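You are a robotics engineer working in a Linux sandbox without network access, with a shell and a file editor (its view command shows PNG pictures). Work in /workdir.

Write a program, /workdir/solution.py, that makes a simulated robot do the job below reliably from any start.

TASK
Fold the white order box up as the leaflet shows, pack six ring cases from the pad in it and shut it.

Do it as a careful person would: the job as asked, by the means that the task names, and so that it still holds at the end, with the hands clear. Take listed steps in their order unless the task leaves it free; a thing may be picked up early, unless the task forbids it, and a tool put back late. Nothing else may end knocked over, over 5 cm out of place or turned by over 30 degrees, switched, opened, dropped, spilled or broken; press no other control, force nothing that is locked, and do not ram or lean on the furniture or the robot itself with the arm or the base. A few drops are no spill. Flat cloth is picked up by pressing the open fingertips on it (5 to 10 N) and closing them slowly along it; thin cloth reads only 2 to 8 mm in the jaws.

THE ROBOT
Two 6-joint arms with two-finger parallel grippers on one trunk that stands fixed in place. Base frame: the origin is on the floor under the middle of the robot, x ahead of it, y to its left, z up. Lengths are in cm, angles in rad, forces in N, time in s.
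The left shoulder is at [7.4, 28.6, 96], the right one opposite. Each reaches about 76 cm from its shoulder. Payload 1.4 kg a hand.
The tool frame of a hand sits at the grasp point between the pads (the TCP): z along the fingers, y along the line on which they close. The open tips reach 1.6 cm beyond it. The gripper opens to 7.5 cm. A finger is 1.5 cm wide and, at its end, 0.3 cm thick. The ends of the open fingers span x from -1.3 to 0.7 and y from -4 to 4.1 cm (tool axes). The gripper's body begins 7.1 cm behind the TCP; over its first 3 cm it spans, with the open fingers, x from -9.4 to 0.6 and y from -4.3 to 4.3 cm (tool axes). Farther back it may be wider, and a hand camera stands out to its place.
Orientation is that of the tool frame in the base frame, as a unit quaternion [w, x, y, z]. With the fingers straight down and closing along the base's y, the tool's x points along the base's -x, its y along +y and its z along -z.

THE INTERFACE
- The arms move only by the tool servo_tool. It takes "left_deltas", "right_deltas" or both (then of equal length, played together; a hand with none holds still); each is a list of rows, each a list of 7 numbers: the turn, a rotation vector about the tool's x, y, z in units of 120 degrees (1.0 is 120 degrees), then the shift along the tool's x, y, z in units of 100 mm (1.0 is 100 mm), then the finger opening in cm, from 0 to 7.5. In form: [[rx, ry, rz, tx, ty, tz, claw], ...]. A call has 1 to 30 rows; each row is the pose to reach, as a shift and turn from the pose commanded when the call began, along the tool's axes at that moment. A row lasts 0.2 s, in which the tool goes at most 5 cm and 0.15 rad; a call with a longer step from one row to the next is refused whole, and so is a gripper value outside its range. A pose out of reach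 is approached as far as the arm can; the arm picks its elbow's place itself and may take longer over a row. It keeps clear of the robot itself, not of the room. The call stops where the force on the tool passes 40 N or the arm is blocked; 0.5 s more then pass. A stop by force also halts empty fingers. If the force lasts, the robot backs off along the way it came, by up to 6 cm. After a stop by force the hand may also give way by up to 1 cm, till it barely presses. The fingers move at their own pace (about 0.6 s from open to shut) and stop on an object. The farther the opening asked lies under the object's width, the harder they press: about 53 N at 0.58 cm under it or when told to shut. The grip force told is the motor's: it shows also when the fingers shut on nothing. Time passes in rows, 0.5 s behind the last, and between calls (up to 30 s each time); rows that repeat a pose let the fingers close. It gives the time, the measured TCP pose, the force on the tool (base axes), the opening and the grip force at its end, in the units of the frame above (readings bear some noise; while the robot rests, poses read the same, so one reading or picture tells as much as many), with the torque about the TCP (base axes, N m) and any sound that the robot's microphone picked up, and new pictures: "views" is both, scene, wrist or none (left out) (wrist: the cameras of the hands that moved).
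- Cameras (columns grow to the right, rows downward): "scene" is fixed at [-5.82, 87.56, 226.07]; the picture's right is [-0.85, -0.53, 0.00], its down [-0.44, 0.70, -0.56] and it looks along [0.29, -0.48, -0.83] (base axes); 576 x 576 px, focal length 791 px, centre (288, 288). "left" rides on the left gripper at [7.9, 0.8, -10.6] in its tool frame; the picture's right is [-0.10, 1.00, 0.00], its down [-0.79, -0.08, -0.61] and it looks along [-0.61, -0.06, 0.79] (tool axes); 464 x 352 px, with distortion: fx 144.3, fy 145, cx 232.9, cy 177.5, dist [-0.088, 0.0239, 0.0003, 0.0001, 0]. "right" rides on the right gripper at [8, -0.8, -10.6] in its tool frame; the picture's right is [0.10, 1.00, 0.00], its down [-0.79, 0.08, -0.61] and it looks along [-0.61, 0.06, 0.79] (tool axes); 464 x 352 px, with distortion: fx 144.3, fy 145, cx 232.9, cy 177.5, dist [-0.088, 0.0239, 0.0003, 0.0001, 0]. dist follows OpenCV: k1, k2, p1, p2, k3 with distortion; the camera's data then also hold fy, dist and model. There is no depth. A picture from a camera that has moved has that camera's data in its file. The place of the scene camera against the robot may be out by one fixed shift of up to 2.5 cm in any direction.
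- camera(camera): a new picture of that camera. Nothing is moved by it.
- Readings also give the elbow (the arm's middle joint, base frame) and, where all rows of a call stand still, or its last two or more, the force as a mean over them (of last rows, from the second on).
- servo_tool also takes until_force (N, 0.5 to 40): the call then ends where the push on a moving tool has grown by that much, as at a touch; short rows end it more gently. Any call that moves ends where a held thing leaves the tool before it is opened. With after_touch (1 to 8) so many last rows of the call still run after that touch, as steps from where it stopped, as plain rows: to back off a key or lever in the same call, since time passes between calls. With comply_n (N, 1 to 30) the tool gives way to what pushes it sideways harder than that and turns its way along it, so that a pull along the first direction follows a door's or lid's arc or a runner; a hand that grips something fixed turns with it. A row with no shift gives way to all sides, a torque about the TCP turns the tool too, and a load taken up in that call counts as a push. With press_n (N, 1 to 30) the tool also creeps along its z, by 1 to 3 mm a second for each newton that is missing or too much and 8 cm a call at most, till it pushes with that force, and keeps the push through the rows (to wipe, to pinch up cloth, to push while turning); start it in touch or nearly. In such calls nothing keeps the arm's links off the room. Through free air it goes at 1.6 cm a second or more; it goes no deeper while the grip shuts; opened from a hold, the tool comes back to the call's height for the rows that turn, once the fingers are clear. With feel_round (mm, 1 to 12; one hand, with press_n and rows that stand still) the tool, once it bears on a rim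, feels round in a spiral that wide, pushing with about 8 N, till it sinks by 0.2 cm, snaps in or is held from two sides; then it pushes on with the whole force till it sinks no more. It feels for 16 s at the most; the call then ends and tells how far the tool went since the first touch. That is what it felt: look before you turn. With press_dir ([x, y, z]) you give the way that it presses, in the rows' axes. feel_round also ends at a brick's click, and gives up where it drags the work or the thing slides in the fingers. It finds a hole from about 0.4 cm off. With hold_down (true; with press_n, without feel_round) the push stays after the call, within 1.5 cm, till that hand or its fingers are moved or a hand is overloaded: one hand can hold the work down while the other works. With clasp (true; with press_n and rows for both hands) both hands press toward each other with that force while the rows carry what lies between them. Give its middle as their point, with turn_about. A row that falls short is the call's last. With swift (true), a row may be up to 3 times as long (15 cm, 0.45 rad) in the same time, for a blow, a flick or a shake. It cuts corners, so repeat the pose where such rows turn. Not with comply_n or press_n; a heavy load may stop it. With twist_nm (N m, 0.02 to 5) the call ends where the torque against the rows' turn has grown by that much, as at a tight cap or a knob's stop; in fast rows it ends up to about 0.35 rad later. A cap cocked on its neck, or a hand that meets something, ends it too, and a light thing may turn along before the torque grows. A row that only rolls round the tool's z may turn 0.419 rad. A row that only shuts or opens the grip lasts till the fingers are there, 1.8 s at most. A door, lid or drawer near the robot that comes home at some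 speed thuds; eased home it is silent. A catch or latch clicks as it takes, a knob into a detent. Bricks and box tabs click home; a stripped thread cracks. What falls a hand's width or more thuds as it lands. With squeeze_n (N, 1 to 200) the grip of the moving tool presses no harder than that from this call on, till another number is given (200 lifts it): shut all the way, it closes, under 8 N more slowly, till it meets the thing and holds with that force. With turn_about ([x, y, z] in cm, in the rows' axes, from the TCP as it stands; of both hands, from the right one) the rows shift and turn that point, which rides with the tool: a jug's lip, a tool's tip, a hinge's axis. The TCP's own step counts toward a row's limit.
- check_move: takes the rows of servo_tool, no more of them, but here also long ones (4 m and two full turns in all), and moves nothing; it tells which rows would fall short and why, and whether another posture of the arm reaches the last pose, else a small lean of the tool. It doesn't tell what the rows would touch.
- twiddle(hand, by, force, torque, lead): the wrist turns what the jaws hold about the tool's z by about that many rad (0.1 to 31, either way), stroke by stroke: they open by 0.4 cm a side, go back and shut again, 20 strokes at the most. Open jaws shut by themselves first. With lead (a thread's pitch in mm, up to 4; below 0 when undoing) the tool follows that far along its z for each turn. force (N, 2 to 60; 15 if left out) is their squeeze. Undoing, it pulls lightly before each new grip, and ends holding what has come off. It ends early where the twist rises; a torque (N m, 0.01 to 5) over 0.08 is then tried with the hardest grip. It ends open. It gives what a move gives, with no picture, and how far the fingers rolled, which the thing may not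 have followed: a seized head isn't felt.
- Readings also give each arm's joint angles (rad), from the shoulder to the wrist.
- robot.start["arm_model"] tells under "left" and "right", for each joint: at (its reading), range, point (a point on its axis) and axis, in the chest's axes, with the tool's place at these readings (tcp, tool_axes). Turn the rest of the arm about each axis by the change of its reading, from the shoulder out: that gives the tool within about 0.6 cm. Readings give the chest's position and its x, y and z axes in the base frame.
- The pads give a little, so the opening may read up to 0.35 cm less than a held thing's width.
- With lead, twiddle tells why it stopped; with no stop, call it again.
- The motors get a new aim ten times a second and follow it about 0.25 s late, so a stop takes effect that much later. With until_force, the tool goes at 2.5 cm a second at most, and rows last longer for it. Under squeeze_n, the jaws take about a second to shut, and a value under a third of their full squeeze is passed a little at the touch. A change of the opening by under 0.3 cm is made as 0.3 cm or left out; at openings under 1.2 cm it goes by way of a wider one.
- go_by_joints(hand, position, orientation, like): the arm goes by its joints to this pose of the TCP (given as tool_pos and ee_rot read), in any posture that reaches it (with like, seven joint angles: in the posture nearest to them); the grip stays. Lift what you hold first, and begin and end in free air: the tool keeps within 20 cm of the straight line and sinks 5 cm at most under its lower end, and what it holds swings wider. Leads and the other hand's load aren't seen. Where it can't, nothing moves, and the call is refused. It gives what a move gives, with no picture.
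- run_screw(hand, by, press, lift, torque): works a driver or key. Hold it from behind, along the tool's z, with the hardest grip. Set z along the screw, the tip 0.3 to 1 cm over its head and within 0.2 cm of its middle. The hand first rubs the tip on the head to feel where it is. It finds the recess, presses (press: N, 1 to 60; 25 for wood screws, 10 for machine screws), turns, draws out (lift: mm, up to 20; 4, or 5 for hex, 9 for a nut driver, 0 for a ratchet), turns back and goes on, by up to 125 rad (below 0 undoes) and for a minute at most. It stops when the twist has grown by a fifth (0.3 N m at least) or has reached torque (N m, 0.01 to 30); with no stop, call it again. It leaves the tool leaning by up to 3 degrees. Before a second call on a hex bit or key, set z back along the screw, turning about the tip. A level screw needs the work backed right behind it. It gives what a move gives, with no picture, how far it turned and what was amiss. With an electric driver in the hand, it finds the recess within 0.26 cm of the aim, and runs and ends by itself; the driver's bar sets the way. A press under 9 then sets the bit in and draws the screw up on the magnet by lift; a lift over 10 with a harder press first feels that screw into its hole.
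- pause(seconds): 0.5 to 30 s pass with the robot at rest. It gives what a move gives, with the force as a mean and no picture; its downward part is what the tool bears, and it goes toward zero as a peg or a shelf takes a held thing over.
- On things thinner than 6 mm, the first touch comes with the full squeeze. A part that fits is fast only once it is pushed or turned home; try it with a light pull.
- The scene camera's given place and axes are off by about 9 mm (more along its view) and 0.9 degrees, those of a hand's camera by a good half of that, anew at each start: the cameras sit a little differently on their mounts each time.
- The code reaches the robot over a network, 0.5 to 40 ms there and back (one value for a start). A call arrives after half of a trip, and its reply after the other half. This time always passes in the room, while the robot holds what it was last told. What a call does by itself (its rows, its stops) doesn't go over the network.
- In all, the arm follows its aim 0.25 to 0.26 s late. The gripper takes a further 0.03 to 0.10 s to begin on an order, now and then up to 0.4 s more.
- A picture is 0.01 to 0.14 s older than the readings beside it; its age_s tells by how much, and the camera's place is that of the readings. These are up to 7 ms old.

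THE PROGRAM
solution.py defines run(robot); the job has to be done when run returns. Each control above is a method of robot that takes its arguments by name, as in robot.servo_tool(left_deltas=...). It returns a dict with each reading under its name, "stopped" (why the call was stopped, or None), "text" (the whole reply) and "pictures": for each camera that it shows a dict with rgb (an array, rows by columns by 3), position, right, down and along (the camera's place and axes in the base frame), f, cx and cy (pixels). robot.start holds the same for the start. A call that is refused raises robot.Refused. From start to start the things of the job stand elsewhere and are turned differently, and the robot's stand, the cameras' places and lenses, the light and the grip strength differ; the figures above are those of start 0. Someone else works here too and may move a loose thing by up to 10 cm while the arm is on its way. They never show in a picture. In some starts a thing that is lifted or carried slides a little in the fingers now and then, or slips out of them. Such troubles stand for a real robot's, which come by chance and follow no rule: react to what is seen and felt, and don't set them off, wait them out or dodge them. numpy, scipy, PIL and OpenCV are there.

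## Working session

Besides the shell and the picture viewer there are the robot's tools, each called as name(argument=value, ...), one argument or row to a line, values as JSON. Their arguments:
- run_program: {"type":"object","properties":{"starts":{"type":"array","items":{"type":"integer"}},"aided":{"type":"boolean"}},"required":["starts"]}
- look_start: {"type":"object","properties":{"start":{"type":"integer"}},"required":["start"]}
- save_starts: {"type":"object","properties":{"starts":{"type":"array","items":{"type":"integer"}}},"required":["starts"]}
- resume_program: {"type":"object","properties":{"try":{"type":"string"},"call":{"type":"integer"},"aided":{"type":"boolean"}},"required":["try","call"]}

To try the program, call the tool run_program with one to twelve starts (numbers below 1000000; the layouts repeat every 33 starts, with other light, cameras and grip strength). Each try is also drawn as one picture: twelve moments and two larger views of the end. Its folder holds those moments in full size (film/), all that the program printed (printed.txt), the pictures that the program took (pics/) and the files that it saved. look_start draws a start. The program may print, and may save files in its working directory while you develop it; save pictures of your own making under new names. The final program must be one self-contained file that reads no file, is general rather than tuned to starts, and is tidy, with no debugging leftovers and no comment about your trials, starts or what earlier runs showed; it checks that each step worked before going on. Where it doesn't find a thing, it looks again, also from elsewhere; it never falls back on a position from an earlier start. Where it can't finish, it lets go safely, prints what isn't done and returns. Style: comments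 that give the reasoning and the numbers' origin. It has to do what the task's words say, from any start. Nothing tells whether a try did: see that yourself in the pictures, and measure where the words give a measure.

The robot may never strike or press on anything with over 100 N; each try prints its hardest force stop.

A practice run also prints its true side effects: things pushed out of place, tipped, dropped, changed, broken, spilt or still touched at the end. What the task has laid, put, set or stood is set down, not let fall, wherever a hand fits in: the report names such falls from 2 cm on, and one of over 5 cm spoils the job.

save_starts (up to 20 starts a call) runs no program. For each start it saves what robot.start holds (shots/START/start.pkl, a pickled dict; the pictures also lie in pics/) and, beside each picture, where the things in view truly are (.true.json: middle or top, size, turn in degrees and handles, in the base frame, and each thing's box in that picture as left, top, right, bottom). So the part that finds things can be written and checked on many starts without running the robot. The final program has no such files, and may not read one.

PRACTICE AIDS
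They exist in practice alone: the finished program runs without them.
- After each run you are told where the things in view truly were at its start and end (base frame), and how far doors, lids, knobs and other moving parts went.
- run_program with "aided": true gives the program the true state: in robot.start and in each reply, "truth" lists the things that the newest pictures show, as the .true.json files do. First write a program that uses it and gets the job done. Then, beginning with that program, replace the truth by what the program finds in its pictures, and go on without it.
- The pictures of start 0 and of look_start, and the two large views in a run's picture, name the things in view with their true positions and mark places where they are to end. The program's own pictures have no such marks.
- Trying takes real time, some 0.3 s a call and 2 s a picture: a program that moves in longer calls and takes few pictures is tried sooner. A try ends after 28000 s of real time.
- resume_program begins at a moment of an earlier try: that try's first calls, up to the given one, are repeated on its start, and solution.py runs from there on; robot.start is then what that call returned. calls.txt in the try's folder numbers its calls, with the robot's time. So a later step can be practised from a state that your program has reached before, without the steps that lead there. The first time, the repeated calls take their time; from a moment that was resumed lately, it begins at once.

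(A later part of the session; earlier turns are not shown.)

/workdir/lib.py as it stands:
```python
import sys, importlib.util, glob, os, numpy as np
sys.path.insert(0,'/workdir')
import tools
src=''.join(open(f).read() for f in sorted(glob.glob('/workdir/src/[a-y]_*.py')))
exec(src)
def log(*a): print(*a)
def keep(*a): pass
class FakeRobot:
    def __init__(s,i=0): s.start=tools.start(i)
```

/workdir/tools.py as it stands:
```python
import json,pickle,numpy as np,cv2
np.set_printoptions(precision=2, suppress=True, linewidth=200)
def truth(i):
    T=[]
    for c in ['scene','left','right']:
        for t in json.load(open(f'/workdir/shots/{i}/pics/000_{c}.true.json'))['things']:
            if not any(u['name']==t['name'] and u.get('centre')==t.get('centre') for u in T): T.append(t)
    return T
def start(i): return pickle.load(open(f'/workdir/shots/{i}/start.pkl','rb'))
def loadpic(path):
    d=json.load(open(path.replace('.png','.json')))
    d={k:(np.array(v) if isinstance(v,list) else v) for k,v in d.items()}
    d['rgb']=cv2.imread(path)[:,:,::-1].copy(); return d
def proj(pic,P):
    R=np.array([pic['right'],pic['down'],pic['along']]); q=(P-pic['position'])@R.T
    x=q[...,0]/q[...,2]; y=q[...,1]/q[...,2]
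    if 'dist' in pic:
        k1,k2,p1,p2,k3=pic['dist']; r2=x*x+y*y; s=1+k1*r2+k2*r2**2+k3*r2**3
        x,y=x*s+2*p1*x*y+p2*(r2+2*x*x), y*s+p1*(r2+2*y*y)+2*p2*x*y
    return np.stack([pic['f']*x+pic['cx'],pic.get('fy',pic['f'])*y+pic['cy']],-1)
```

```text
truly, at the start (base frame, cm): white order box middle [38.3, 5.5, 75.1], turned -14.0 degrees; ring case middle [41.7, -37.8, 76.9], turned 42.0 degrees; white order box inside top [38.3, 5.6, 75.3], turned -14.0 degrees; ring case middle [37.2, -19.6, 76.9], turned 43.0 degrees; ring case middle [42.5, -26.2, 76.9], turned 40.0 degrees; ring case middle [47.9, -32.8, 76.9], turned 35.0 degrees; ring case middle [31.0, -24.6, 76.9], turned 36.0 degrees; ring case middle [36.3, -31.2, 76.9], turned 44.0 degrees; white order box left front ear middle [23.4, -1.9, 75.1], turned to -0.0 degrees (shut 90.0, open 0.0); white order box front wall middle [35.7, -4.9, 75.1], turned to -0.0 degrees (shut 90.0, open 0.0); pink mould half middle [32.5, -50.0, 75.8], turned -84.0 degrees; white order box wall top middle [35.0, -7.6, 75.1], turned to 0.0 degrees (shut 90.0, open 0.0); white order box left side middle [26.0, 8.5, 75.1], turned to 0.0 degrees (shut 90.0, open 0.0); white order box inner wall middle [34.4, -10.2, 75.1], turned to 0.0 degrees (shut 90.0, open 0.0); pad middle [39.4, -28.7, 75.3], turned 39.0 degrees; yellow mould half middle [45.5, -50.0, 75.8], turned -95.0 degrees
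truly, at the end (base frame, cm): white order box middle [38.3, 5.5, 75.2], turned -14.0 degrees; ring case middle [41.7, -37.8, 76.9], turned 42.0 degrees; white order box inside top [38.3, 5.6, 75.3], turned -14.0 degrees; ring case middle [37.2, -19.6, 76.9], turned 43.0 degrees; ring case middle [42.5, -26.2, 76.9], turned 40.0 degrees; ring case middle [47.9, -32.8, 76.9], turned 35.0 degrees; ring case middle [31.0, -24.6, 76.9], turned 36.0 degrees; ring case middle [36.3, -31.2, 76.9], turned 44.0 degrees; pad middle [39.4, -28.7, 75.3], turned 39.0 degrees; yellow mould half middle [45.5, -50.0, 75.8], turned -95.0 degrees; pink mould half middle [32.5, -50.0, 75.8], turned -84.0 degrees; white order box right front ear middle [47.9, -8.0, 75.1], turned to 0.0 degrees (shut 90.0, open 0.0); white order box left lid wing middle [32.1, 28.7, 75.1], turned to 0.0 degrees (shut 90.0, open 0.0); white order box inner wall middle [34.4, -10.2, 75.2], turned to -0.0 degrees (shut 90.0, open 0.0); white order box wall top middle [35.0, -7.6, 75.2], turned to 0.1 degrees (shut 90.0, open 0.0); white order box lid flap middle [45.6, 34.9, 75.1], turned to -0.0 degrees (shut 90.0, open 0.0)
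truly, parts that move: white order box left front ear turns from 90 (shut) to 0 (open) degrees: -0 at the start, -0 to -0 on the way, 0 at the end; white order box front wall turns from 90 (shut) to 0 (open) degrees: -0 at the start, -0 to 0.1 on the way, 0.1 at the end; white order box wall top turns from 90 (shut) to 0 (open) degrees: 0 at the start, 0 to 0.1 on the way, 0.1 at the end; white order box left side turns from 90 (shut) to 0 (open) degrees: 0 at the start, 0 to 0 on the way, 0 at the end; white order box inner wall turns from 90 (shut) to 0 (open) degrees: 0 at the start, 0 to 0 on the way, -0 at the end; white order box left lid wing turns from 90 (shut) to 0 (open) degrees: 0 at the start, 0 to 0 on the way, 0 at the end; white order box lid flap turns from 90 (shut) to 0 (open) degrees: 0 at the start, 0 to 0 on the way, -0 at the end; white order box left back ear turns from 90 (shut) to 0 (open) degrees: 0 at the start, 0 to 0 on the way, 0 at the end

start 43: the program ran to its end; ended at 80 s after 73 calls; force stops 0; side effects: none; picture: runs/085_start43/film.png
truly, at the start (base frame, cm): white order box middle [49.3, 23.0, 75.1], turned 36.0 degrees; ring case middle [54.1, -6.8, 76.9], turned -11.0 degrees; white order box inside top [49.2, 23.1, 75.3], turned 36.0 degrees; ring case middle [41.9, -21.1, 76.9], turned -12.0 degrees; ring case middle [49.6, -23.2, 76.9], turned -19.0 degrees; ring case middle [51.8, -15.0, 76.9], turned -14.0 degrees; ring case middle [44.1, -12.9, 76.9], turned -10.0 degrees; ring case middle [46.3, -4.7, 76.9], turned -18.0 degrees; white order box left side middle [39.1, 15.6, 75.1], turned to 0.0 degrees (shut 90.0, open 0.0); white order box left back ear middle [32.9, 24.2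, 75.1], turned to 0.0 degrees (shut 90.0, open 0.0); white order box left front ear middle [45.3, 6.9, 75.1], turned to 0.0 degrees (shut 90.0, open 0.0); white order box left lid wing middle [27.6, 33.3, 75.1], turned to -0.0 degrees (shut 90.0, open 0.0); white order box back wall middle [43.1, 31.6, 75.1], turned to -0.0 degrees (shut 90.0, open 0.0); white order box front wall middle [55.5, 14.3, 75.1], turned to -0.0 degrees (shut 90.0, open 0.0); pink mould half middle [47.5, -35.0, 75.8], turned -84.0 degrees; white order box wall top middle [57.1, 12.1, 75.1], turned to 0.0 degrees (shut 90.0, open 0.0)
truly, at the end (base frame, cm): white order box middle [49.3, 23.0, 75.1], turned 36.0 degrees; ring case middle [54.1, -6.8, 76.9], turned -11.0 degrees; white order box inside top [49.2, 23.1, 75.3], turned 36.0 degrees; ring case middle [41.9, -21.1, 76.9], turned -12.0 degrees; ring case middle [49.6, -23.2, 76.9], turned -19.0 degrees; ring case middle [51.8, -15.0, 76.9], turned -14.0 degrees; ring case middle [44.1, -12.9, 76.9], turned -10.0 degrees; ring case middle [46.3, -4.7, 76.9], turned -18.0 degrees; mould clamp middle [55.5, -50.0, 78.8], turned -90.0 degrees; yellow mould half middle [60.5, -35.0, 75.8], turned -95.0 degrees; pink mould half middle [47.5, -35.0, 75.8], turned -84.0 degrees; thumb nut middle [51.7, -64.5, 77.0], turned -90.0 degrees; spacer middle [47.2, -64.5, 76.7], turned -90.0 degrees; pressure plate middle [62.5, -67.5, 76.6], turned -90.0 degrees; mould leaflet middle [82.4, -50.0, 88.3], turned -90.0 degrees; plate rest middle [62.5, -67.5, 75.6], turned -90.0 degrees
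truly, parts that move: white order box left side turns from 90 (shut) to 0 (open) degrees: 0 at the start, 0 to 0.1 on the way, 0.1 at the end; white order box left back ear turns from 90 (shut) to 0 (open) degrees: 0 at the start, 0 to 0.2 on the way, 0.2 at the end; white order box left front ear turns from 90 (shut) to 0 (open) degrees: 0 at the start, 0 to 0 on the way, 0 at the end; white order box left lid wing turns from 90 (shut) to 0 (open) degrees: -0 at the start, -0 to -0 on the way, -0 at the end; white order box back wall turns from 90 (shut) to 0 (open) degrees: -0 at the start, -0 to 0.1 on the way, 0.1 at the end; white order box front wall turns from 90 (shut) to 0 (open) degrees: -0 at the start, -0 to -0 on the way, 0 at the end; white order box wall top turns from 90 (shut) to 0 (open) degrees: 0 at the start, 0 to 0 on the way, -0 at the end; white order box lid turns from 90 (shut) to 0 (open) degrees: -0 at the start, -0.1 to -0 on the way, -0.1 at the end

start 46: the program crashed; ended at 63 s after 58 calls; force stops 0; side effects: none; picture: runs/085_start46/film.png
truly, at the start (base frame, cm): white order box middle [49.3, 8.0, 75.1], turned 1.0 degrees; ring case middle [46.1, -35.4, 76.9], turned 171.0 degrees; white order box inside top [49.3, 8.2, 75.3], turned 1.0 degrees; ring case middle [55.8, -28.9, 76.9], turned 172.0 degrees; ring case middle [49.9, -18.8, 76.9], turned 163.0 degrees; ring case middle [48.0, -27.1, 76.9], turned 168.0 degrees; ring case middle [57.7, -20.6, 76.9], turned 170.0 degrees; ring case middle [53.9, -37.2, 76.9], turned 164.0 degrees; white order box left side middle [36.7, 7.8, 75.1], turned to 0.0 degrees (shut 90.0, open 0.0); white order box left front ear middle [36.9, -3.0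, 75.1], turned to -0.0 degrees (shut 90.0, open 0.0); white order box left back ear middle [36.5, 18.4, 75.1], turned to 0.0 degrees (shut 90.0, open 0.0); pink mould half middle [42.5, -50.0, 75.8], turned -84.0 degrees; white order box front wall middle [49.5, -2.6, 75.1], turned to -0.0 degrees (shut 90.0, open 0.0); white order box wall top middle [49.6, -5.4, 75.1], turned to 0.0 degrees (shut 90.0, open 0.0); white order box inner wall middle [49.6, -8.1, 75.1], turned to 0.0 degrees (shut 90.0, open 0.0); white order box back wall middle [49.1, 18.6, 75.1], turned to -0.0 degrees (shut 90.0, open 0.0)
truly, at the end (base frame, cm): white order box middle [49.3, 8.0, 75.2], turned 1.0 degrees; ring case middle [46.1, -35.4, 76.9], turned 171.0 degrees; white order box inside top [49.3, 8.2, 75.3], turned 1.0 degrees; ring case middle [55.8, -28.9, 76.9], turned 172.0 degrees; ring case middle [49.9, -18.8, 76.9], turned 163.0 degrees; ring case middle [48.0, -27.1, 76.9], turned 168.0 degrees; ring case middle [57.7, -20.6, 76.9], turned 170.0 degrees; ring case middle [53.9, -37.2, 76.9], turned 164.0 degrees; white order box left lid wing middle [37.3, 28.8, 75.2], turned to 0.1 degrees (shut 90.0, open 0.0); pink mould half middle [42.5, -50.0, 75.8], turned -84.0 degrees; white order box lid flap middle [48.7, 38.4, 75.2], turned to 0.1 degrees (shut 90.0, open 0.0); white order box left back ear middle [36.5, 18.4, 75.2], turned to 0.0 degrees (shut 90.0, open 0.0); white order box lid middle [48.9, 28.7, 75.1], turned to 0.0 degrees (shut 90.0, open 0.0); pad middle [51.9, -28.0, 75.3], turned 167.0 degrees; perforated flask middle [55.5, 57.0, 82.5], turned -90.0 degrees; white order box back wall middle [49.1, 18.6, 75.1], turned to 0.0 degrees (shut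 90.0, open 0.0)
truly, parts that move: white order box left side turns from 90 (shut) to 0 (open) degrees: 0 at the start, 0 to 0 on the way, 0 at the end; white order box left front ear turns from 90 (shut) to 0 (open) degrees: -0 at the start, -0 to -0 on the way, 0 at the end; white order box left back ear turns from 90 (shut) to 0 (open) degrees: 0 at the start, 0 to 0 on the way, 0 at the end; white order box front wall turns from 90 (shut) to 0 (open) degrees: -0 at the start, -0 to -0 on the way, -0 at the end; white order box wall top turns from 90 (shut) to 0 (open) degrees: 0 at the start, 0 to 0 on the way, -0 at the end; white order box inner wall turns from 90 (shut) to 0 (open) degrees: 0 at the start, 0 to 0 on the way, 0 at the end; white order box back wall turns from 90 (shut) to 0 (open) degrees: -0 at the start, -0 to -0 on the way, 0 at the end; white order box left lid wing turns from 90 (shut) to 0 (open) degrees: 0 at the start, 0 to 0.1 on the way, 0.1 at the end
Traceback (most recent call last):
  File "solution.py", line 243, in fly
    self.take(self.robot.go_by_joints(hand=arm.name, position=p.tolist(), orientation=[w, x, y, z],
              ~~~~~~~~~~~~~~~~~~~~~~~^^^^^^^^^^^^^^^^^^^^^^^^^^^^^^^^^^^^^^^^^^^^^^^^^^^^^^^^^^^^^^
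  File "solution.py", line 1393, in call
    s.n += 1; r = getattr(s.r, name)(**k); note_truth(r); return r
                  ~~~~~~~~~~~~~~~~~~^^^^^
Refused: it found no way there; nothing moved

The above exception was the direct cause of the following exception:

Traceback (most recent call last):
  File "solution.py", line 1406, in run
    box, edge = survey(rig)
                ~~~~~~^^^^^
  File "solution.py", line 831, in survey
    rig.park(arm)
    ~~~~~~~~^^^^^
  File "solution.py", line 264, in park
    self.travel(arm, goal)
    ~~~~~~~~~~~^^^^^^^^^^^
  File "solution.py", line 258, in travel
    self.fly(arm, *way, goal)
    ~~~~~~~~^^^^^^^^^^^^^^^^^
  File "solution.py", line 247, in fly
    raise OutOfReach(f'the {arm.name} hand cannot get there') from refusal
<run_path>.OutOfReach: the left hand cannot get there

start 47: the program ran to its end; ended at 129 s after 126 calls; force stops 0; side effects: none; picture: runs/085_start47/film.png
truly, at the start (base frame, cm): white order box middle [47.5, 34.2, 75.1], turned -14.0 degrees; ring case middle [53.7, -14.9, 76.9], turned 54.0 degrees; white order box inside top [47.6, 34.4, 75.3], turned -14.0 degrees; ring case middle [52.1, -3.3, 76.9], turned 52.0 degrees; ring case middle [40.4, -4.2, 76.9], turned 48.0 degrees; ring case middle [58.7, -8.6, 76.9], turned 47.0 degrees; ring case middle [47.0, -9.5, 76.9], turned 56.0 degrees; ring case middle [45.5, 2.0, 76.9], turned 55.0 degrees; white order box left front ear middle [32.7, 26.9, 75.1], turned to -0.0 degrees (shut 90.0, open 0.0); pink mould half middle [42.5, -35.0, 75.8], turned -84.0 degrees; white order box wall top middle [44.3, 21.2, 75.1], turned to -0.0 degrees (shut 90.0, open 0.0); white order box inner wall middle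 [43.6, 18.6, 75.1], turned to -0.0 degrees (shut 90.0, open 0.0); white order box front wall middle [44.9, 23.9, 75.1], turned to -0.0 degrees (shut 90.0, open 0.0); white order box left side middle [35.3, 37.3, 75.1], turned to 0.0 degrees (shut 90.0, open 0.0); mould clamp middle [50.5, -50.0, 78.8], turned -90.0 degrees; spacer middle [42.2, -64.5, 76.7], turned -90.0 degrees
truly, at the end (base frame, cm): white order box middle [47.5, 34.2, 75.1], turned -14.0 degrees; ring case middle [53.7, -14.9, 76.9], turned 54.0 degrees; white order box inside top [47.6, 34.4, 75.3], turned -14.0 degrees; ring case middle [52.1, -3.3, 76.9], turned 52.0 degrees; ring case middle [40.4, -4.2, 76.9], turned 48.0 degrees; ring case middle [58.7, -8.6, 76.9], turned 47.0 degrees; ring case middle [47.0, -9.5, 76.9], turned 56.0 degrees; ring case middle [45.5, 2.0, 76.9], turned 55.0 degrees; pad middle [49.6, -6.4, 75.3], turned 51.0 degrees; yellow mould half middle [55.5, -35.0, 75.8], turned -95.0 degrees; pink mould half middle [42.5, -35.0, 75.8], turned -84.0 degrees; white order box left side middle [35.3, 37.3, 75.2], turned to 0.0 degrees (shut 90.0, open 0.0); white order box left front ear middle [32.7, 26.9, 75.2], turned to -0.0 degrees (shut 90.0, open 0.0); white order box left back ear middle [37.9, 47.6, 75.2], turned to 0.0 degrees (shut 90.0, open 0.0); white order box front wall middle [44.9, 23.9, 75.2], turned to 0.2 degrees (shut 90.0, open 0.0); white order box back wall middle [50.1, 44.5, 75.2], turned to 0.0 degrees (shut 90.0, open 0.0)
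truly, parts that move: white order box left front ear turns from 90 (shut) to 0 (open) degrees: -0 at the start, -0 to -0 on the way, -0 at the end; white order box wall top turns from 90 (shut) to 0 (open) degrees: -0 at the start, -0 to -0 on the way, 0 at the end; white order box inner wall turns from 90 (shut) to 0 (open) degrees: -0 at the start, -0 to -0 on the way, 0 at the end; white order box front wall turns from 90 (shut) to 0 (open) degrees: -0 at the start, -0 to 0.2 on the way, 0.2 at the end; white order box left side turns from 90 (shut) to 0 (open) degrees: 0 at the start, 0 to 0 on the way, 0 at the end; white order box left back ear turns from 90 (shut) to 0 (open) degrees: 0 at the start, 0 to 0 on the way, 0 at the end; white order box back wall turns from 90 (shut) to 0 (open) degrees: -0 at the start, -0 to -0 on the way, 0 at the end; white order box left lid wing turns from 90 (shut) to 0 (open) degrees: 0 at the start, 0 to 0 on the way, 0 at the end

start 50: the program crashed; ended at 187 s after 183 calls; force stops 0; side effects: none; picture: runs/085_start50/film.png
truly, at the start (base frame, cm): white order box middle [51.0, 13.5, 75.1], turned -172.0 degrees; ring case middle [52.0, -37.6, 76.9], turned -94.0 degrees; white order box inside top [51.0, 13.3, 75.3], turned -172.0 degrees; ring case middle [52.7, -29.7, 76.9], turned -90.0 degrees; ring case middle [60.5, -38.3, 76.9], turned -91.0 degrees; ring case middle [43.6, -37.0, 76.9], turned -99.0 degrees; ring case middle [44.2, -29.0, 76.9], turned -92.0 degrees; ring case middle [61.1, -30.3, 76.9], turned -98.0 degrees; white order box right back ear middle [39.9, 1.3, 75.1], turned to 0.0 degrees (shut 90.0, open 0.0); white order box right side middle [38.5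, 11.8, 75.1], turned to 0.0 degrees (shut 90.0, open 0.0); white order box right lid wing middle [42.3, -8.9, 75.1], turned to 0.0 degrees (shut 90.0, open 0.0); white order box right front ear middle [37.0, 22.4, 75.1], turned to -0.0 degrees (shut 90.0, open 0.0); white order box back wall middle [52.4, 3.0, 75.1], turned to -0.0 degrees (shut 90.0, open 0.0); pink mould half middle [42.5, -50.0, 75.8], turned -84.0 degrees; white order box lid middle [53.7, -7.1, 75.1], turned to -0.0 degrees (shut 90.0, open 0.0); white order box front wall middle [49.5, 24.0, 75.1], turned to -0.0 degrees (shut 90.0, open 0.0)
truly, at the end (base frame, cm): white order box middle [51.0, 13.5, 75.2], turned -172.0 degrees; ring case middle [52.0, -37.6, 76.9], turned -94.0 degrees; white order box inside top [51.0, 13.3, 75.3], turned -172.0 degrees; ring case middle [52.7, -29.7, 76.9], turned -90.0 degrees; ring case middle [60.5, -38.3, 76.9], turned -91.0 degrees; ring case middle [43.6, -37.0, 76.9], turned -99.0 degrees; ring case middle [44.2, -29.0, 76.9], turned -92.0 degrees; ring case middle [61.1, -30.3, 76.9], turned -98.0 degrees; white order box right front ear middle [37.0, 22.4, 75.2], turned to 0.1 degrees (shut 90.0, open 0.0); white order box front wall middle [49.5, 24.0, 75.2], turned to 0.0 degrees (shut 90.0, open 0.0); white order box wall top middle [49.1, 26.8, 75.2], turned to 0.1 degrees (shut 90.0, open 0.0); white order box inner wall middle [48.8, 29.5, 75.2], turned to 0.0 degrees (shut 90.0, open 0.0); white order box right side middle [38.5, 11.8, 75.2], turned to 0.0 degrees (shut 90.0, open 0.0); white order box left front ear middle [62.0, 25.8, 75.2], turned to 0.0 degrees (shut 90.0, open 0.0); white order box right back ear middle [39.9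, 1.3, 75.2], turned to 0.0 degrees (shut 90.0, open 0.0); white order box left side middle [63.5, 15.2, 75.2], turned to -0.0 degrees (shut 90.0, open 0.0)
truly, parts that move: white order box right back ear turns from 90 (shut) to 0 (open) degrees: 0 at the start, 0 to 0 on the way, 0 at the end; white order box right side turns from 90 (shut) to 0 (open) degrees: 0 at the start, 0 to 0 on the way, 0 at the end; white order box right lid wing turns from 90 (shut) to 0 (open) degrees: 0 at the start, 0 to 0.1 on the way, 0.1 at the end; white order box right front ear turns from 90 (shut) to 0 (open) degrees: -0 at the start, -0 to 0.1 on the way, 0.1 at the end; white order box back wall turns from 90 (shut) to 0 (open) degrees: -0 at the start, -0.1 to -0 on the way, -0.1 at the end; white order box lid turns from 90 (shut) to 0 (open) degrees: -0 at the start, -0 to -0 on the way, 0 at the end; white order box front wall turns from 90 (shut) to 0 (open) degrees: -0 at the start, -0 to -0 on the way, 0 at the end; white order box inner wall turns from 90 (shut) to 0 (open) degrees: -0 at the start, -0 to -0 on the way, 0 at the end
Traceback (most recent call last):
  File "solution.py", line 1406, in run
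    box, edge = survey(rig)
                ~~~~~~^^^^^
  File "solution.py", line 855, in survey
    raise Trouble('the arms could not be calibrated on the flat box')
<run_path>.Trouble: the arms could not be calibrated on the flat box

start 52: the program ran to its end; ended at 128 s after 126 calls; force stops 0; side effects: none; picture: runs/085_start52/film.png
truly, at the start (base frame, cm): white order box middle [38.9, 27.6, 75.1], turned -16.0 degrees; ring case middle [42.6, -25.0, 76.9], turned 162.0 degrees; white order box inside top [38.9, 27.7, 75.3], turned -16.0 degrees; ring case middle [39.4, -6.5, 76.9], turned 161.0 degrees; ring case middle [44.9, -16.8, 76.9], turned 170.0 degrees; ring case middle [34.9, -22.9, 76.9], turned 169.0 degrees; ring case middle [37.2, -14.7, 76.9], turned 166.0 degrees; ring case middle [47.1, -8.6, 76.9], turned 168.0 degrees; pad middle [41.0, -15.7, 75.3], turned 165.0 degrees; white order box inner wall middle [34.3, 12.1, 75.1], turned to 0.0 degrees (shut 90.0, open 0.0); white order box wall top middle [35.1, 14.7, 75.1], turned to -0.0 degrees (shut 90.0, open 0.0); white order box front wall middle [35.9, 17.4, 75.1], turned to -0.0 degrees (shut 90.0, open 0.0); white order box left front ear middle [23.8, 20.8, 75.1], turned to -0.0 degrees (shut 90.0, open 0.0); pink mould half middle [32.5, -40.0, 75.8], turned -84.0 degrees; white order box right front ear middle [47.9, 13.7, 75.1], turned to -0.0 degrees (shut 90.0, open 0.0); yellow mould half middle [45.5, -40.0, 75.8], turned -95.0 degrees
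truly, at the end (base frame, cm): white order box middle [38.9, 27.6, 75.2], turned -16.0 degrees; ring case middle [42.6, -25.0, 76.9], turned 162.0 degrees; white order box inside top [38.9, 27.7, 75.3], turned -16.0 degrees; ring case middle [39.4, -6.5, 76.9], turned 161.0 degrees; ring case middle [44.9, -16.8, 76.9], turned 170.0 degrees; ring case middle [34.9, -22.9, 76.9], turned 169.0 degrees; ring case middle [37.2, -14.7, 76.9], turned 166.0 degrees; ring case middle [47.1, -8.6, 76.9], turned 168.0 degrees; pad middle [41.0, -15.7, 75.3], turned 165.0 degrees; yellow mould half middle [45.5, -40.0, 75.8], turned -95.0 degrees; white order box left back ear middle [29.8, 41.3, 75.2], turned to 0.0 degrees (shut 90.0, open 0.0); white order box left side middle [26.8, 31.1, 75.2], turned to 0.0 degrees (shut 90.0, open 0.0); pink mould half middle [32.5, -40.0, 75.8], turned -84.0 degrees; white order box back wall middle [41.9, 37.7, 75.2], turned to -0.0 degrees (shut 90.0, open 0.0); white order box left lid wing middle [33.7, 51.0, 75.2], turned to 0.1 degrees (shut 90.0, open 0.0); white order box left front ear middle [23.8, 20.8, 75.2], turned to 0.0 degrees (shut 90.0, open 0.0)
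truly, parts that move: white order box inner wall turns from 90 (shut) to 0 (open) degrees: 0 at the start, 0 to 0.1 on the way, 0.1 at the end; white order box wall top turns from 90 (shut) to 0 (open) degrees: -0 at the start, -0.1 to -0 on the way, -0.1 at the end; white order box front wall turns from 90 (shut) to 0 (open) degrees: -0 at the start, -0 to -0 on the way, 0 at the end; white order box left front ear turns from 90 (shut) to 0 (open) degrees: -0 at the start, -0 to -0 on the way, 0 at the end; white order box right front ear turns from 90 (shut) to 0 (open) degrees: -0 at the start, -0 to -0 on the way, 0 at the end; white order box left back ear turns from 90 (shut) to 0 (open) degrees: 0 at the start, 0 to 0 on the way, 0 at the end; white order box left side turns from 90 (shut) to 0 (open) degrees: 0 at the start, 0 to 0 on the way, 0 at the end; white order box left lid wing turns from 90 (shut) to 0 (open) degrees: 0 at the start, 0 to 0.1 on the way, 0.1 at the end

start 53: the program ran to its end; ended at 77 s after 71 calls; force stops 0; side effects: none; picture: runs/085_start53/film.png
truly, at the start (base frame, cm): white order box middle [44.5, 17.7, 75.1], turned -12.0 degrees; ring case middle [54.9, -4.8, 76.9], turned 47.0 degrees; white order box inside top [44.6, 17.9, 75.3], turned -12.0 degrees; ring case middle [66.5, -17.2, 76.9], turned 39.0 degrees; ring case middle [54.9, -16.4, 76.9], turned 48.0 degrees; ring case middle [49.1, -10.2, 76.9], turned 40.0 degrees; ring case middle [60.7, -11.0, 76.9], turned 44.0 degrees; ring case middle [60.7, -22.7, 76.9], turned 46.0 degrees; white order box left front ear middle [30.0, 9.8, 75.1], turned to -0.0 degrees (shut 90.0, open 0.0); white order box left side middle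 [32.2, 20.3, 75.1], turned to 0.0 degrees (shut 90.0, open 0.0); white order box front wall middle [42.4, 7.3, 75.1], turned to -0.0 degrees (shut 90.0, open 0.0); white order box wall top middle [41.8, 4.6, 75.1], turned to 0.0 degrees (shut 90.0, open 0.0); white order box inner wall middle [41.3, 1.9, 75.1], turned to 0.0 degrees (shut 90.0, open 0.0); pink mould half middle [42.5, -40.0, 75.8], turned -84.0 degrees; white order box left back ear middle [34.3, 30.6, 75.1], turned to 0.0 degrees (shut 90.0, open 0.0); white order box back wall middle [46.7, 28.1, 75.1], turned to -0.0 degrees (shut 90.0, open 0.0)
truly, at the end (base frame, cm): white order box middle [44.5, 17.7, 75.2], turned -12.0 degrees; ring case middle [54.9, -4.8, 76.9], turned 47.0 degrees; white order box inside top [44.6, 17.9, 75.3], turned -12.0 degrees; ring case middle [66.5, -17.2, 76.9], turned 39.0 degrees; ring case middle [54.9, -16.4, 76.9], turned 48.0 degrees; ring case middle [49.1, -10.2, 76.9], turned 40.0 degrees; ring case middle [60.7, -11.0, 76.9], turned 44.0 degrees; ring case middle [60.7, -22.7, 76.9], turned 46.0 degrees; pad middle [57.8, -13.7, 75.3], turned 43.0 degrees; white order box right front ear middle [54.7, 4.7, 75.2], turned to -0.0 degrees (shut 90.0, open 0.0); white order box left back ear middle [34.3, 30.6, 75.2], turned to 0.0 degrees (shut 90.0, open 0.0); white order box left lid wing middle [37.5, 40.7, 75.1], turned to 0.0 degrees (shut 90.0, open 0.0); white order box left side middle [32.2, 20.3, 75.2], turned to 0.0 degrees (shut 90.0, open 0.0); pink mould half middle [42.5, -40.0, 75.8], turned -84.0 degrees; white order box inner wall middle [41.3, 1.9, 75.2], turned to 0.0 degrees (shut 90.0, open 0.0); white order box lid middle [48.7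, 38.0, 75.1], turned to 0.0 degrees (shut 90.0, open 0.0)
truly, parts that move: white order box left front ear turns from 90 (shut) to 0 (open) degrees: -0 at the start, -0 to -0 on the way, 0 at the end; white order box left side turns from 90 (shut) to 0 (open) degrees: 0 at the start, 0 to 0 on the way, 0 at the end; white order box front wall turns from 90 (shut) to 0 (open) degrees: -0 at the start, -0 to -0 on the way, -0 at the end; white order box wall top turns from 90 (shut) to 0 (open) degrees: 0 at the start, 0 to 0.1 on the way, 0.1 at the end; white order box inner wall turns from 90 (shut) to 0 (open) degrees: 0 at the start, 0 to 0 on the way, 0 at the end; white order box left back ear turns from 90 (shut) to 0 (open) degrees: 0 at the start, 0 to 0 on the way, 0 at the end; white order box back wall turns from 90 (shut) to 0 (open) degrees: -0 at the start, -0 to -0 on the way, -0 at the end; white order box left lid wing turns from 90 (shut) to 0 (open) degrees: 0 at the start, 0 to 0 on the way, 0 at the end

start 57: the program ran to its end; ended at 74 s after 71 calls; force stops 0; side effects: none; picture: runs/085_start57/film.png
truly, at the start (base frame, cm): white order box middle [32.6, 19.7, 75.1], turned 18.0 degrees; ring case middle [51.3, -23.0, 76.9], turned -172.0 degrees; white order box inside top [32.5, 19.9, 75.3], turned 18.0 degrees; ring case middle [40.2, -7.8, 76.9], turned -173.0 degrees; ring case middle [43.5, -24.5, 76.9], turned -165.0 degrees; ring case middle [41.9, -16.2, 76.9], turned -168.0 degrees; ring case middle [48.1, -6.3, 76.9], turned -166.0 degrees; ring case middle [49.7, -14.6, 76.9], turned -164.0 degrees; white order box front wall middle [35.9, 9.6, 75.1], turned to -0.0 degrees (shut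 90.0, open 0.0); white order box wall top middle [36.7, 7.0, 75.1], turned to 0.0 degrees (shut 90.0, open 0.0); white order box left front ear middle [23.9, 5.6, 75.1], turned to -0.0 degrees (shut 90.0, open 0.0); white order box left side middle [20.6, 15.8, 75.1], turned to 0.0 degrees (shut 90.0, open 0.0); white order box inner wall middle [37.6, 4.4, 75.1], turned to 0.0 degrees (shut 90.0, open 0.0); white order box back wall middle [29.3, 29.8, 75.1], turned to -0.0 degrees (shut 90.0, open 0.0); white order box right front ear middle [47.9, 13.4, 75.1], turned to -0.0 degrees (shut 90.0, open 0.0); white order box right side middle [44.6, 23.6, 75.1], turned to -0.0 degrees (shut 90.0, open 0.0)
truly, at the end (base frame, cm): white order box middle [32.6, 19.7, 75.1], turned 18.0 degrees; ring case middle [51.3, -23.0, 76.9], turned -172.0 degrees; white order box inside top [32.5, 19.9, 75.3], turned 18.0 degrees; ring case middle [40.2, -7.8, 76.9], turned -173.0 degrees; ring case middle [43.5, -24.5, 76.9], turned -165.0 degrees; ring case middle [41.9, -16.2, 76.9], turned -168.0 degrees; ring case middle [48.1, -6.3, 76.9], turned -166.0 degrees; ring case middle [49.7, -14.6, 76.9], turned -164.0 degrees; pad middle [45.8, -15.4, 75.3], turned -169.0 degrees; yellow mould half middle [45.5, -35.0, 75.8], turned -95.0 degrees; pink mould half middle [32.5, -35.0, 75.8], turned -84.0 degrees; white order box lid middle [26.2, 39.4, 75.1], turned to -0.0 degrees (shut 90.0, open 0.0); white order box back wall middle [29.3, 29.8, 75.1], turned to 0.0 degrees (shut 90.0, open 0.0); white order box right lid wing middle [37.1, 43.3, 75.1], turned to 0.0 degrees (shut 90.0, open 0.0); white order box lid flap middle [23.2, 48.6, 75.1], turned to -0.0 degrees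 (shut 90.0, open 0.0); white order box left lid wing middle [15.1, 36.1, 75.1], turned to -0.0 degrees (shut 90.0, open 0.0)
truly, parts that move: white order box front wall turns from 90 (shut) to 0 (open) degrees: -0 at the start, -0 to 0.2 on the way, 0.2 at the end; white order box wall top turns from 90 (shut) to 0 (open) degrees: 0 at the start, 0 to 0 on the way, 0 at the end; white order box left front ear turns from 90 (shut) to 0 (open) degrees: -0 at the start, -0 to -0 on the way, 0 at the end; white order box left side turns from 90 (shut) to 0 (open) degrees: 0 at the start, 0 to 0.1 on the way, 0.1 at the end; white order box inner wall turns from 90 (shut) to 0 (open) degrees: 0 at the start, 0 to 0 on the way, 0 at the end; white order box back wall turns from 90 (shut) to 0 (open) degrees: -0 at the start, -0 to -0 on the way, 0 at the end; white order box right front ear turns from 90 (shut) to 0 (open) degrees: -0 at the start, -0 to -0 on the way, 0 at the end; white order box right side turns from 90 (shut) to 0 (open) degrees: -0 at the start, -0 to 0.4 on the way, 0.4 at the end

start 62: the program ran to its end; ended at 133 s after 126 calls; force stops 0; side effects: none; picture: runs/085_start62/film.png
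truly, at the start (base frame, cm): white order box middle [50.3, 25.1, 75.1], turned 16.0 degrees; ring case middle [44.7, -7.8, 76.9], turned 62.0 degrees; white order box inside top [50.2, 25.2, 75.3], turned 16.0 degrees; ring case middle [55.8, -4.1, 76.9], turned 66.0 degrees; ring case middle [63.5, -7.6, 76.9], turned 61.0 degrees; ring case middle [60.2, -14.9, 76.9], turned 68.0 degrees; ring case middle [48.1, -0.5, 76.9], turned 69.0 degrees; ring case middle [52.5, -11.3, 76.9], turned 70.0 degrees; white order box left side middle [38.1, 21.6, 75.1], turned to 0.0 degrees (shut 90.0, open 0.0); white order box left front ear middle [41.1, 11.3, 75.1], turned to -0.0 degrees (shut 90.0, open 0.0); white order box left back ear middle [35.3, 31.8, 75.1], turned to 0.0 degrees (shut 90.0, open 0.0); white order box front wall middle [53.2, 14.8, 75.1], turned to -0.0 degrees (shut 90.0, open 0.0); white order box wall top middle [53.9, 12.1, 75.1], turned to 0.0 degrees (shut 90.0, open 0.0); white order box back wall middle [47.4, 35.3, 75.1], turned to -0.0 degrees (shut 90.0, open 0.0); white order box inner wall middle [54.7, 9.5, 75.1], turned to 0.0 degrees (shut 90.0, open 0.0); spacer middle [47.2, -59.5, 76.7], turned -90.0 degrees
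truly, at the end (base frame, cm): white order box middle [50.3, 25.1, 75.1], turned 16.0 degrees; ring case middle [44.7, -7.8, 76.9], turned 62.0 degrees; white order box inside top [50.2, 25.2, 75.3], turned 16.0 degrees; ring case middle [55.8, -4.1, 76.9], turned 66.0 degrees; ring case middle [63.5, -7.6, 76.9], turned 61.0 degrees; ring case middle [60.2, -14.9, 76.9], turned 68.0 degrees; ring case middle [48.1, -0.5, 76.9], turned 69.0 degrees; ring case middle [52.5, -11.3, 76.9], turned 70.0 degrees; pad middle [54.1, -7.7, 75.3], turned 65.0 degrees; white order box inner wall middle [54.7, 9.5, 75.2], turned to 0.0 degrees (shut 90.0, open 0.0); white order box wall top middle [53.9, 12.1, 75.2], turned to -0.0 degrees (shut 90.0, open 0.0); white order box front wall middle [53.2, 14.8, 75.2], turned to 0.0 degrees (shut 90.0, open 0.0); white order box left front ear middle [41.1, 11.3, 75.2], turned to -0.0 degrees (shut 90.0, open 0.0); white order box right front ear middle [65.3, 18.1, 75.2], turned to -0.0 degrees (shut 90.0, open 0.0); white order box left lid wing middle [33.4, 42.2, 75.2], turned to 0.0 degrees (shut 90.0, open 0.0); white order box left back ear middle [35.3, 31.8, 75.2], turned to 0.1 degrees (shut 90.0, open 0.0)
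truly, parts that move: white order box left side turns from 90 (shut) to 0 (open) degrees: 0 at the start, 0 to 0.1 on the way, 0.1 at the end; white order box left front ear turns from 90 (shut) to 0 (open) degrees: -0 at the start, -0 to -0 on the way, -0 at the end; white order box left back ear turns from 90 (shut) to 0 (open) degrees: 0 at the start, 0 to 0.1 on the way, 0.1 at the end; white order box front wall turns from 90 (shut) to 0 (open) degrees: -0 at the start, -0 to -0 on the way, 0 at the end; white order box wall top turns from 90 (shut) to 0 (open) degrees: 0 at the start, 0 to 0 on the way, -0 at the end; white order box back wall turns from 90 (shut) to 0 (open) degrees: -0 at the start, -0 to 0.1 on the way, 0.1 at the end; white order box inner wall turns from 90 (shut) to 0 (open) degrees: 0 at the start, 0 to 0 on the way, 0 at the end; white order box left lid wing turns from 90 (shut) to 0 (open) degrees: 0 at the start, 0 to 0 on the way, 0 at the end
```

```bash
cd /workdir; ls; wc -l src/* dev.py lib.py; cat mk.sh; cat dev.py
```

```text
__pycache__
coll.py
data.py
dev.py
exp17.py
exp18.py
exp19.py
exp20.py
exp21.py
exp22.py
exp23.py
exp24.py
exp25.py
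exp26.py
exp27.py
exp28.py
exp29.py
exp30.py
exp31.py
exp32.py
exp33.py
exp34.py
exp35.py
lib.py
mk.sh
mock.py
old
pics
runs
sheet.py
shots
solution.py
src
src_083
start0
t20.py
t21.py
t22.py
t23.py
t3.py
t30.py
t31.py
t40.py
t41.py
t42.py
t43.py
t44.py
t45.py
tmp
tools.py
vis.py
xlib.py
  271 src/a_core.py
   88 src/b_model.py
  133 src/c_vis.py
   86 src/c_wfind.py
  169 src/c_wtrack.py
  108 src/c_xsurvey.py
  174 src/d_crease.py
  164 src/f_tray.py
  132 src/g_lid.py
   42 src/h_pack.py
   35 dev.py
    9 lib.py
 1411 total
#!/bin/bash
# dev build: library + dev hooks + experiment
cat src/[a-y]_*.py dev.py $1 > solution.py; python3 -m py_compile solution.py


# ---- dev hooks
import pickle, os, glob
np.set_printoptions(precision=2, suppress=True, linewidth=200)
_LOG = open('log.txt', 'w', buffering=1)
def log(*a): print(*[round(float(v), 2) if isinstance(v, (float, np.floating)) else v for v in a], file=_LOG)
TRUE = {'box': None, 'seen': set(), 'cases': [], 'off': np.zeros(3)}
def note_truth(reply):
    if not reply.get('truth'): return
    box = TRUE['box'] = TRUE['box'] or Box(0, 0, 0); TRUE['seen'] = set(); TRUE['cases'] = []
    for t in reply['truth']:
        n = t['name']
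        if n == 'white order box': box.x, box.y, box.yaw = *t['centre'][:2], t['yaw']; TRUE['tilt'] = t.get('tilt', 0)
        elif n.startswith('white order box ') and 'now' in t: box.angles[n[16:]] = t['now']; TRUE['seen'].add(n[16:])
        elif n == 'ring case': TRUE['cases'].append((np.array(t['centre']), t['yaw'], t.get('tilt', 0)))
def short(n): return ''.join(w[0] for w in n.split())
def brief(box): return ' '.join('%s=%.0f' % (short(n), a) for n, a in box.angles.items() if abs(a) > 1.5)
def why(rig):
    return ' | '.join(l for l in rig.reply['text'].split('\n') if 'stopped' in l or 'reach' in l)[:170]
class Spy:
    """passes calls on, notes the truth, counts calls"""
    def __init__(s, robot): s.r = robot; s.start = robot.start; s.Refused = robot.Refused; s.n = 0; note_truth(robot.start)
    def __getattr__(s, name):
        def call(**k):
            s.n += 1; r = getattr(s.r, name)(**k); note_truth(r); return r
        return call
KEPT = []
def keep(tag, views, box):
    import copy
    KEPT.append((tag, [(v.data, v.R, v.p, v.nudge.copy(), v.arm and v.arm.name) for v in views], box and (box.x, box.y, box.yaw, dict(box.angles)),
                 TRUE['box'] and (TRUE['box'].x, TRUE['box'].y, TRUE['box'].yaw, dict(TRUE['box'].angles)), set(TRUE['seen']), list(TRUE['cases'])))
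    with open('kept.pkl', 'ab') as f: pickle.dump(KEPT.pop(), f)
def state_key(rig):
    return '%.2f_%.2f' % tuple(rig.robot.start['pictures']['scene']['position'][:2])
```

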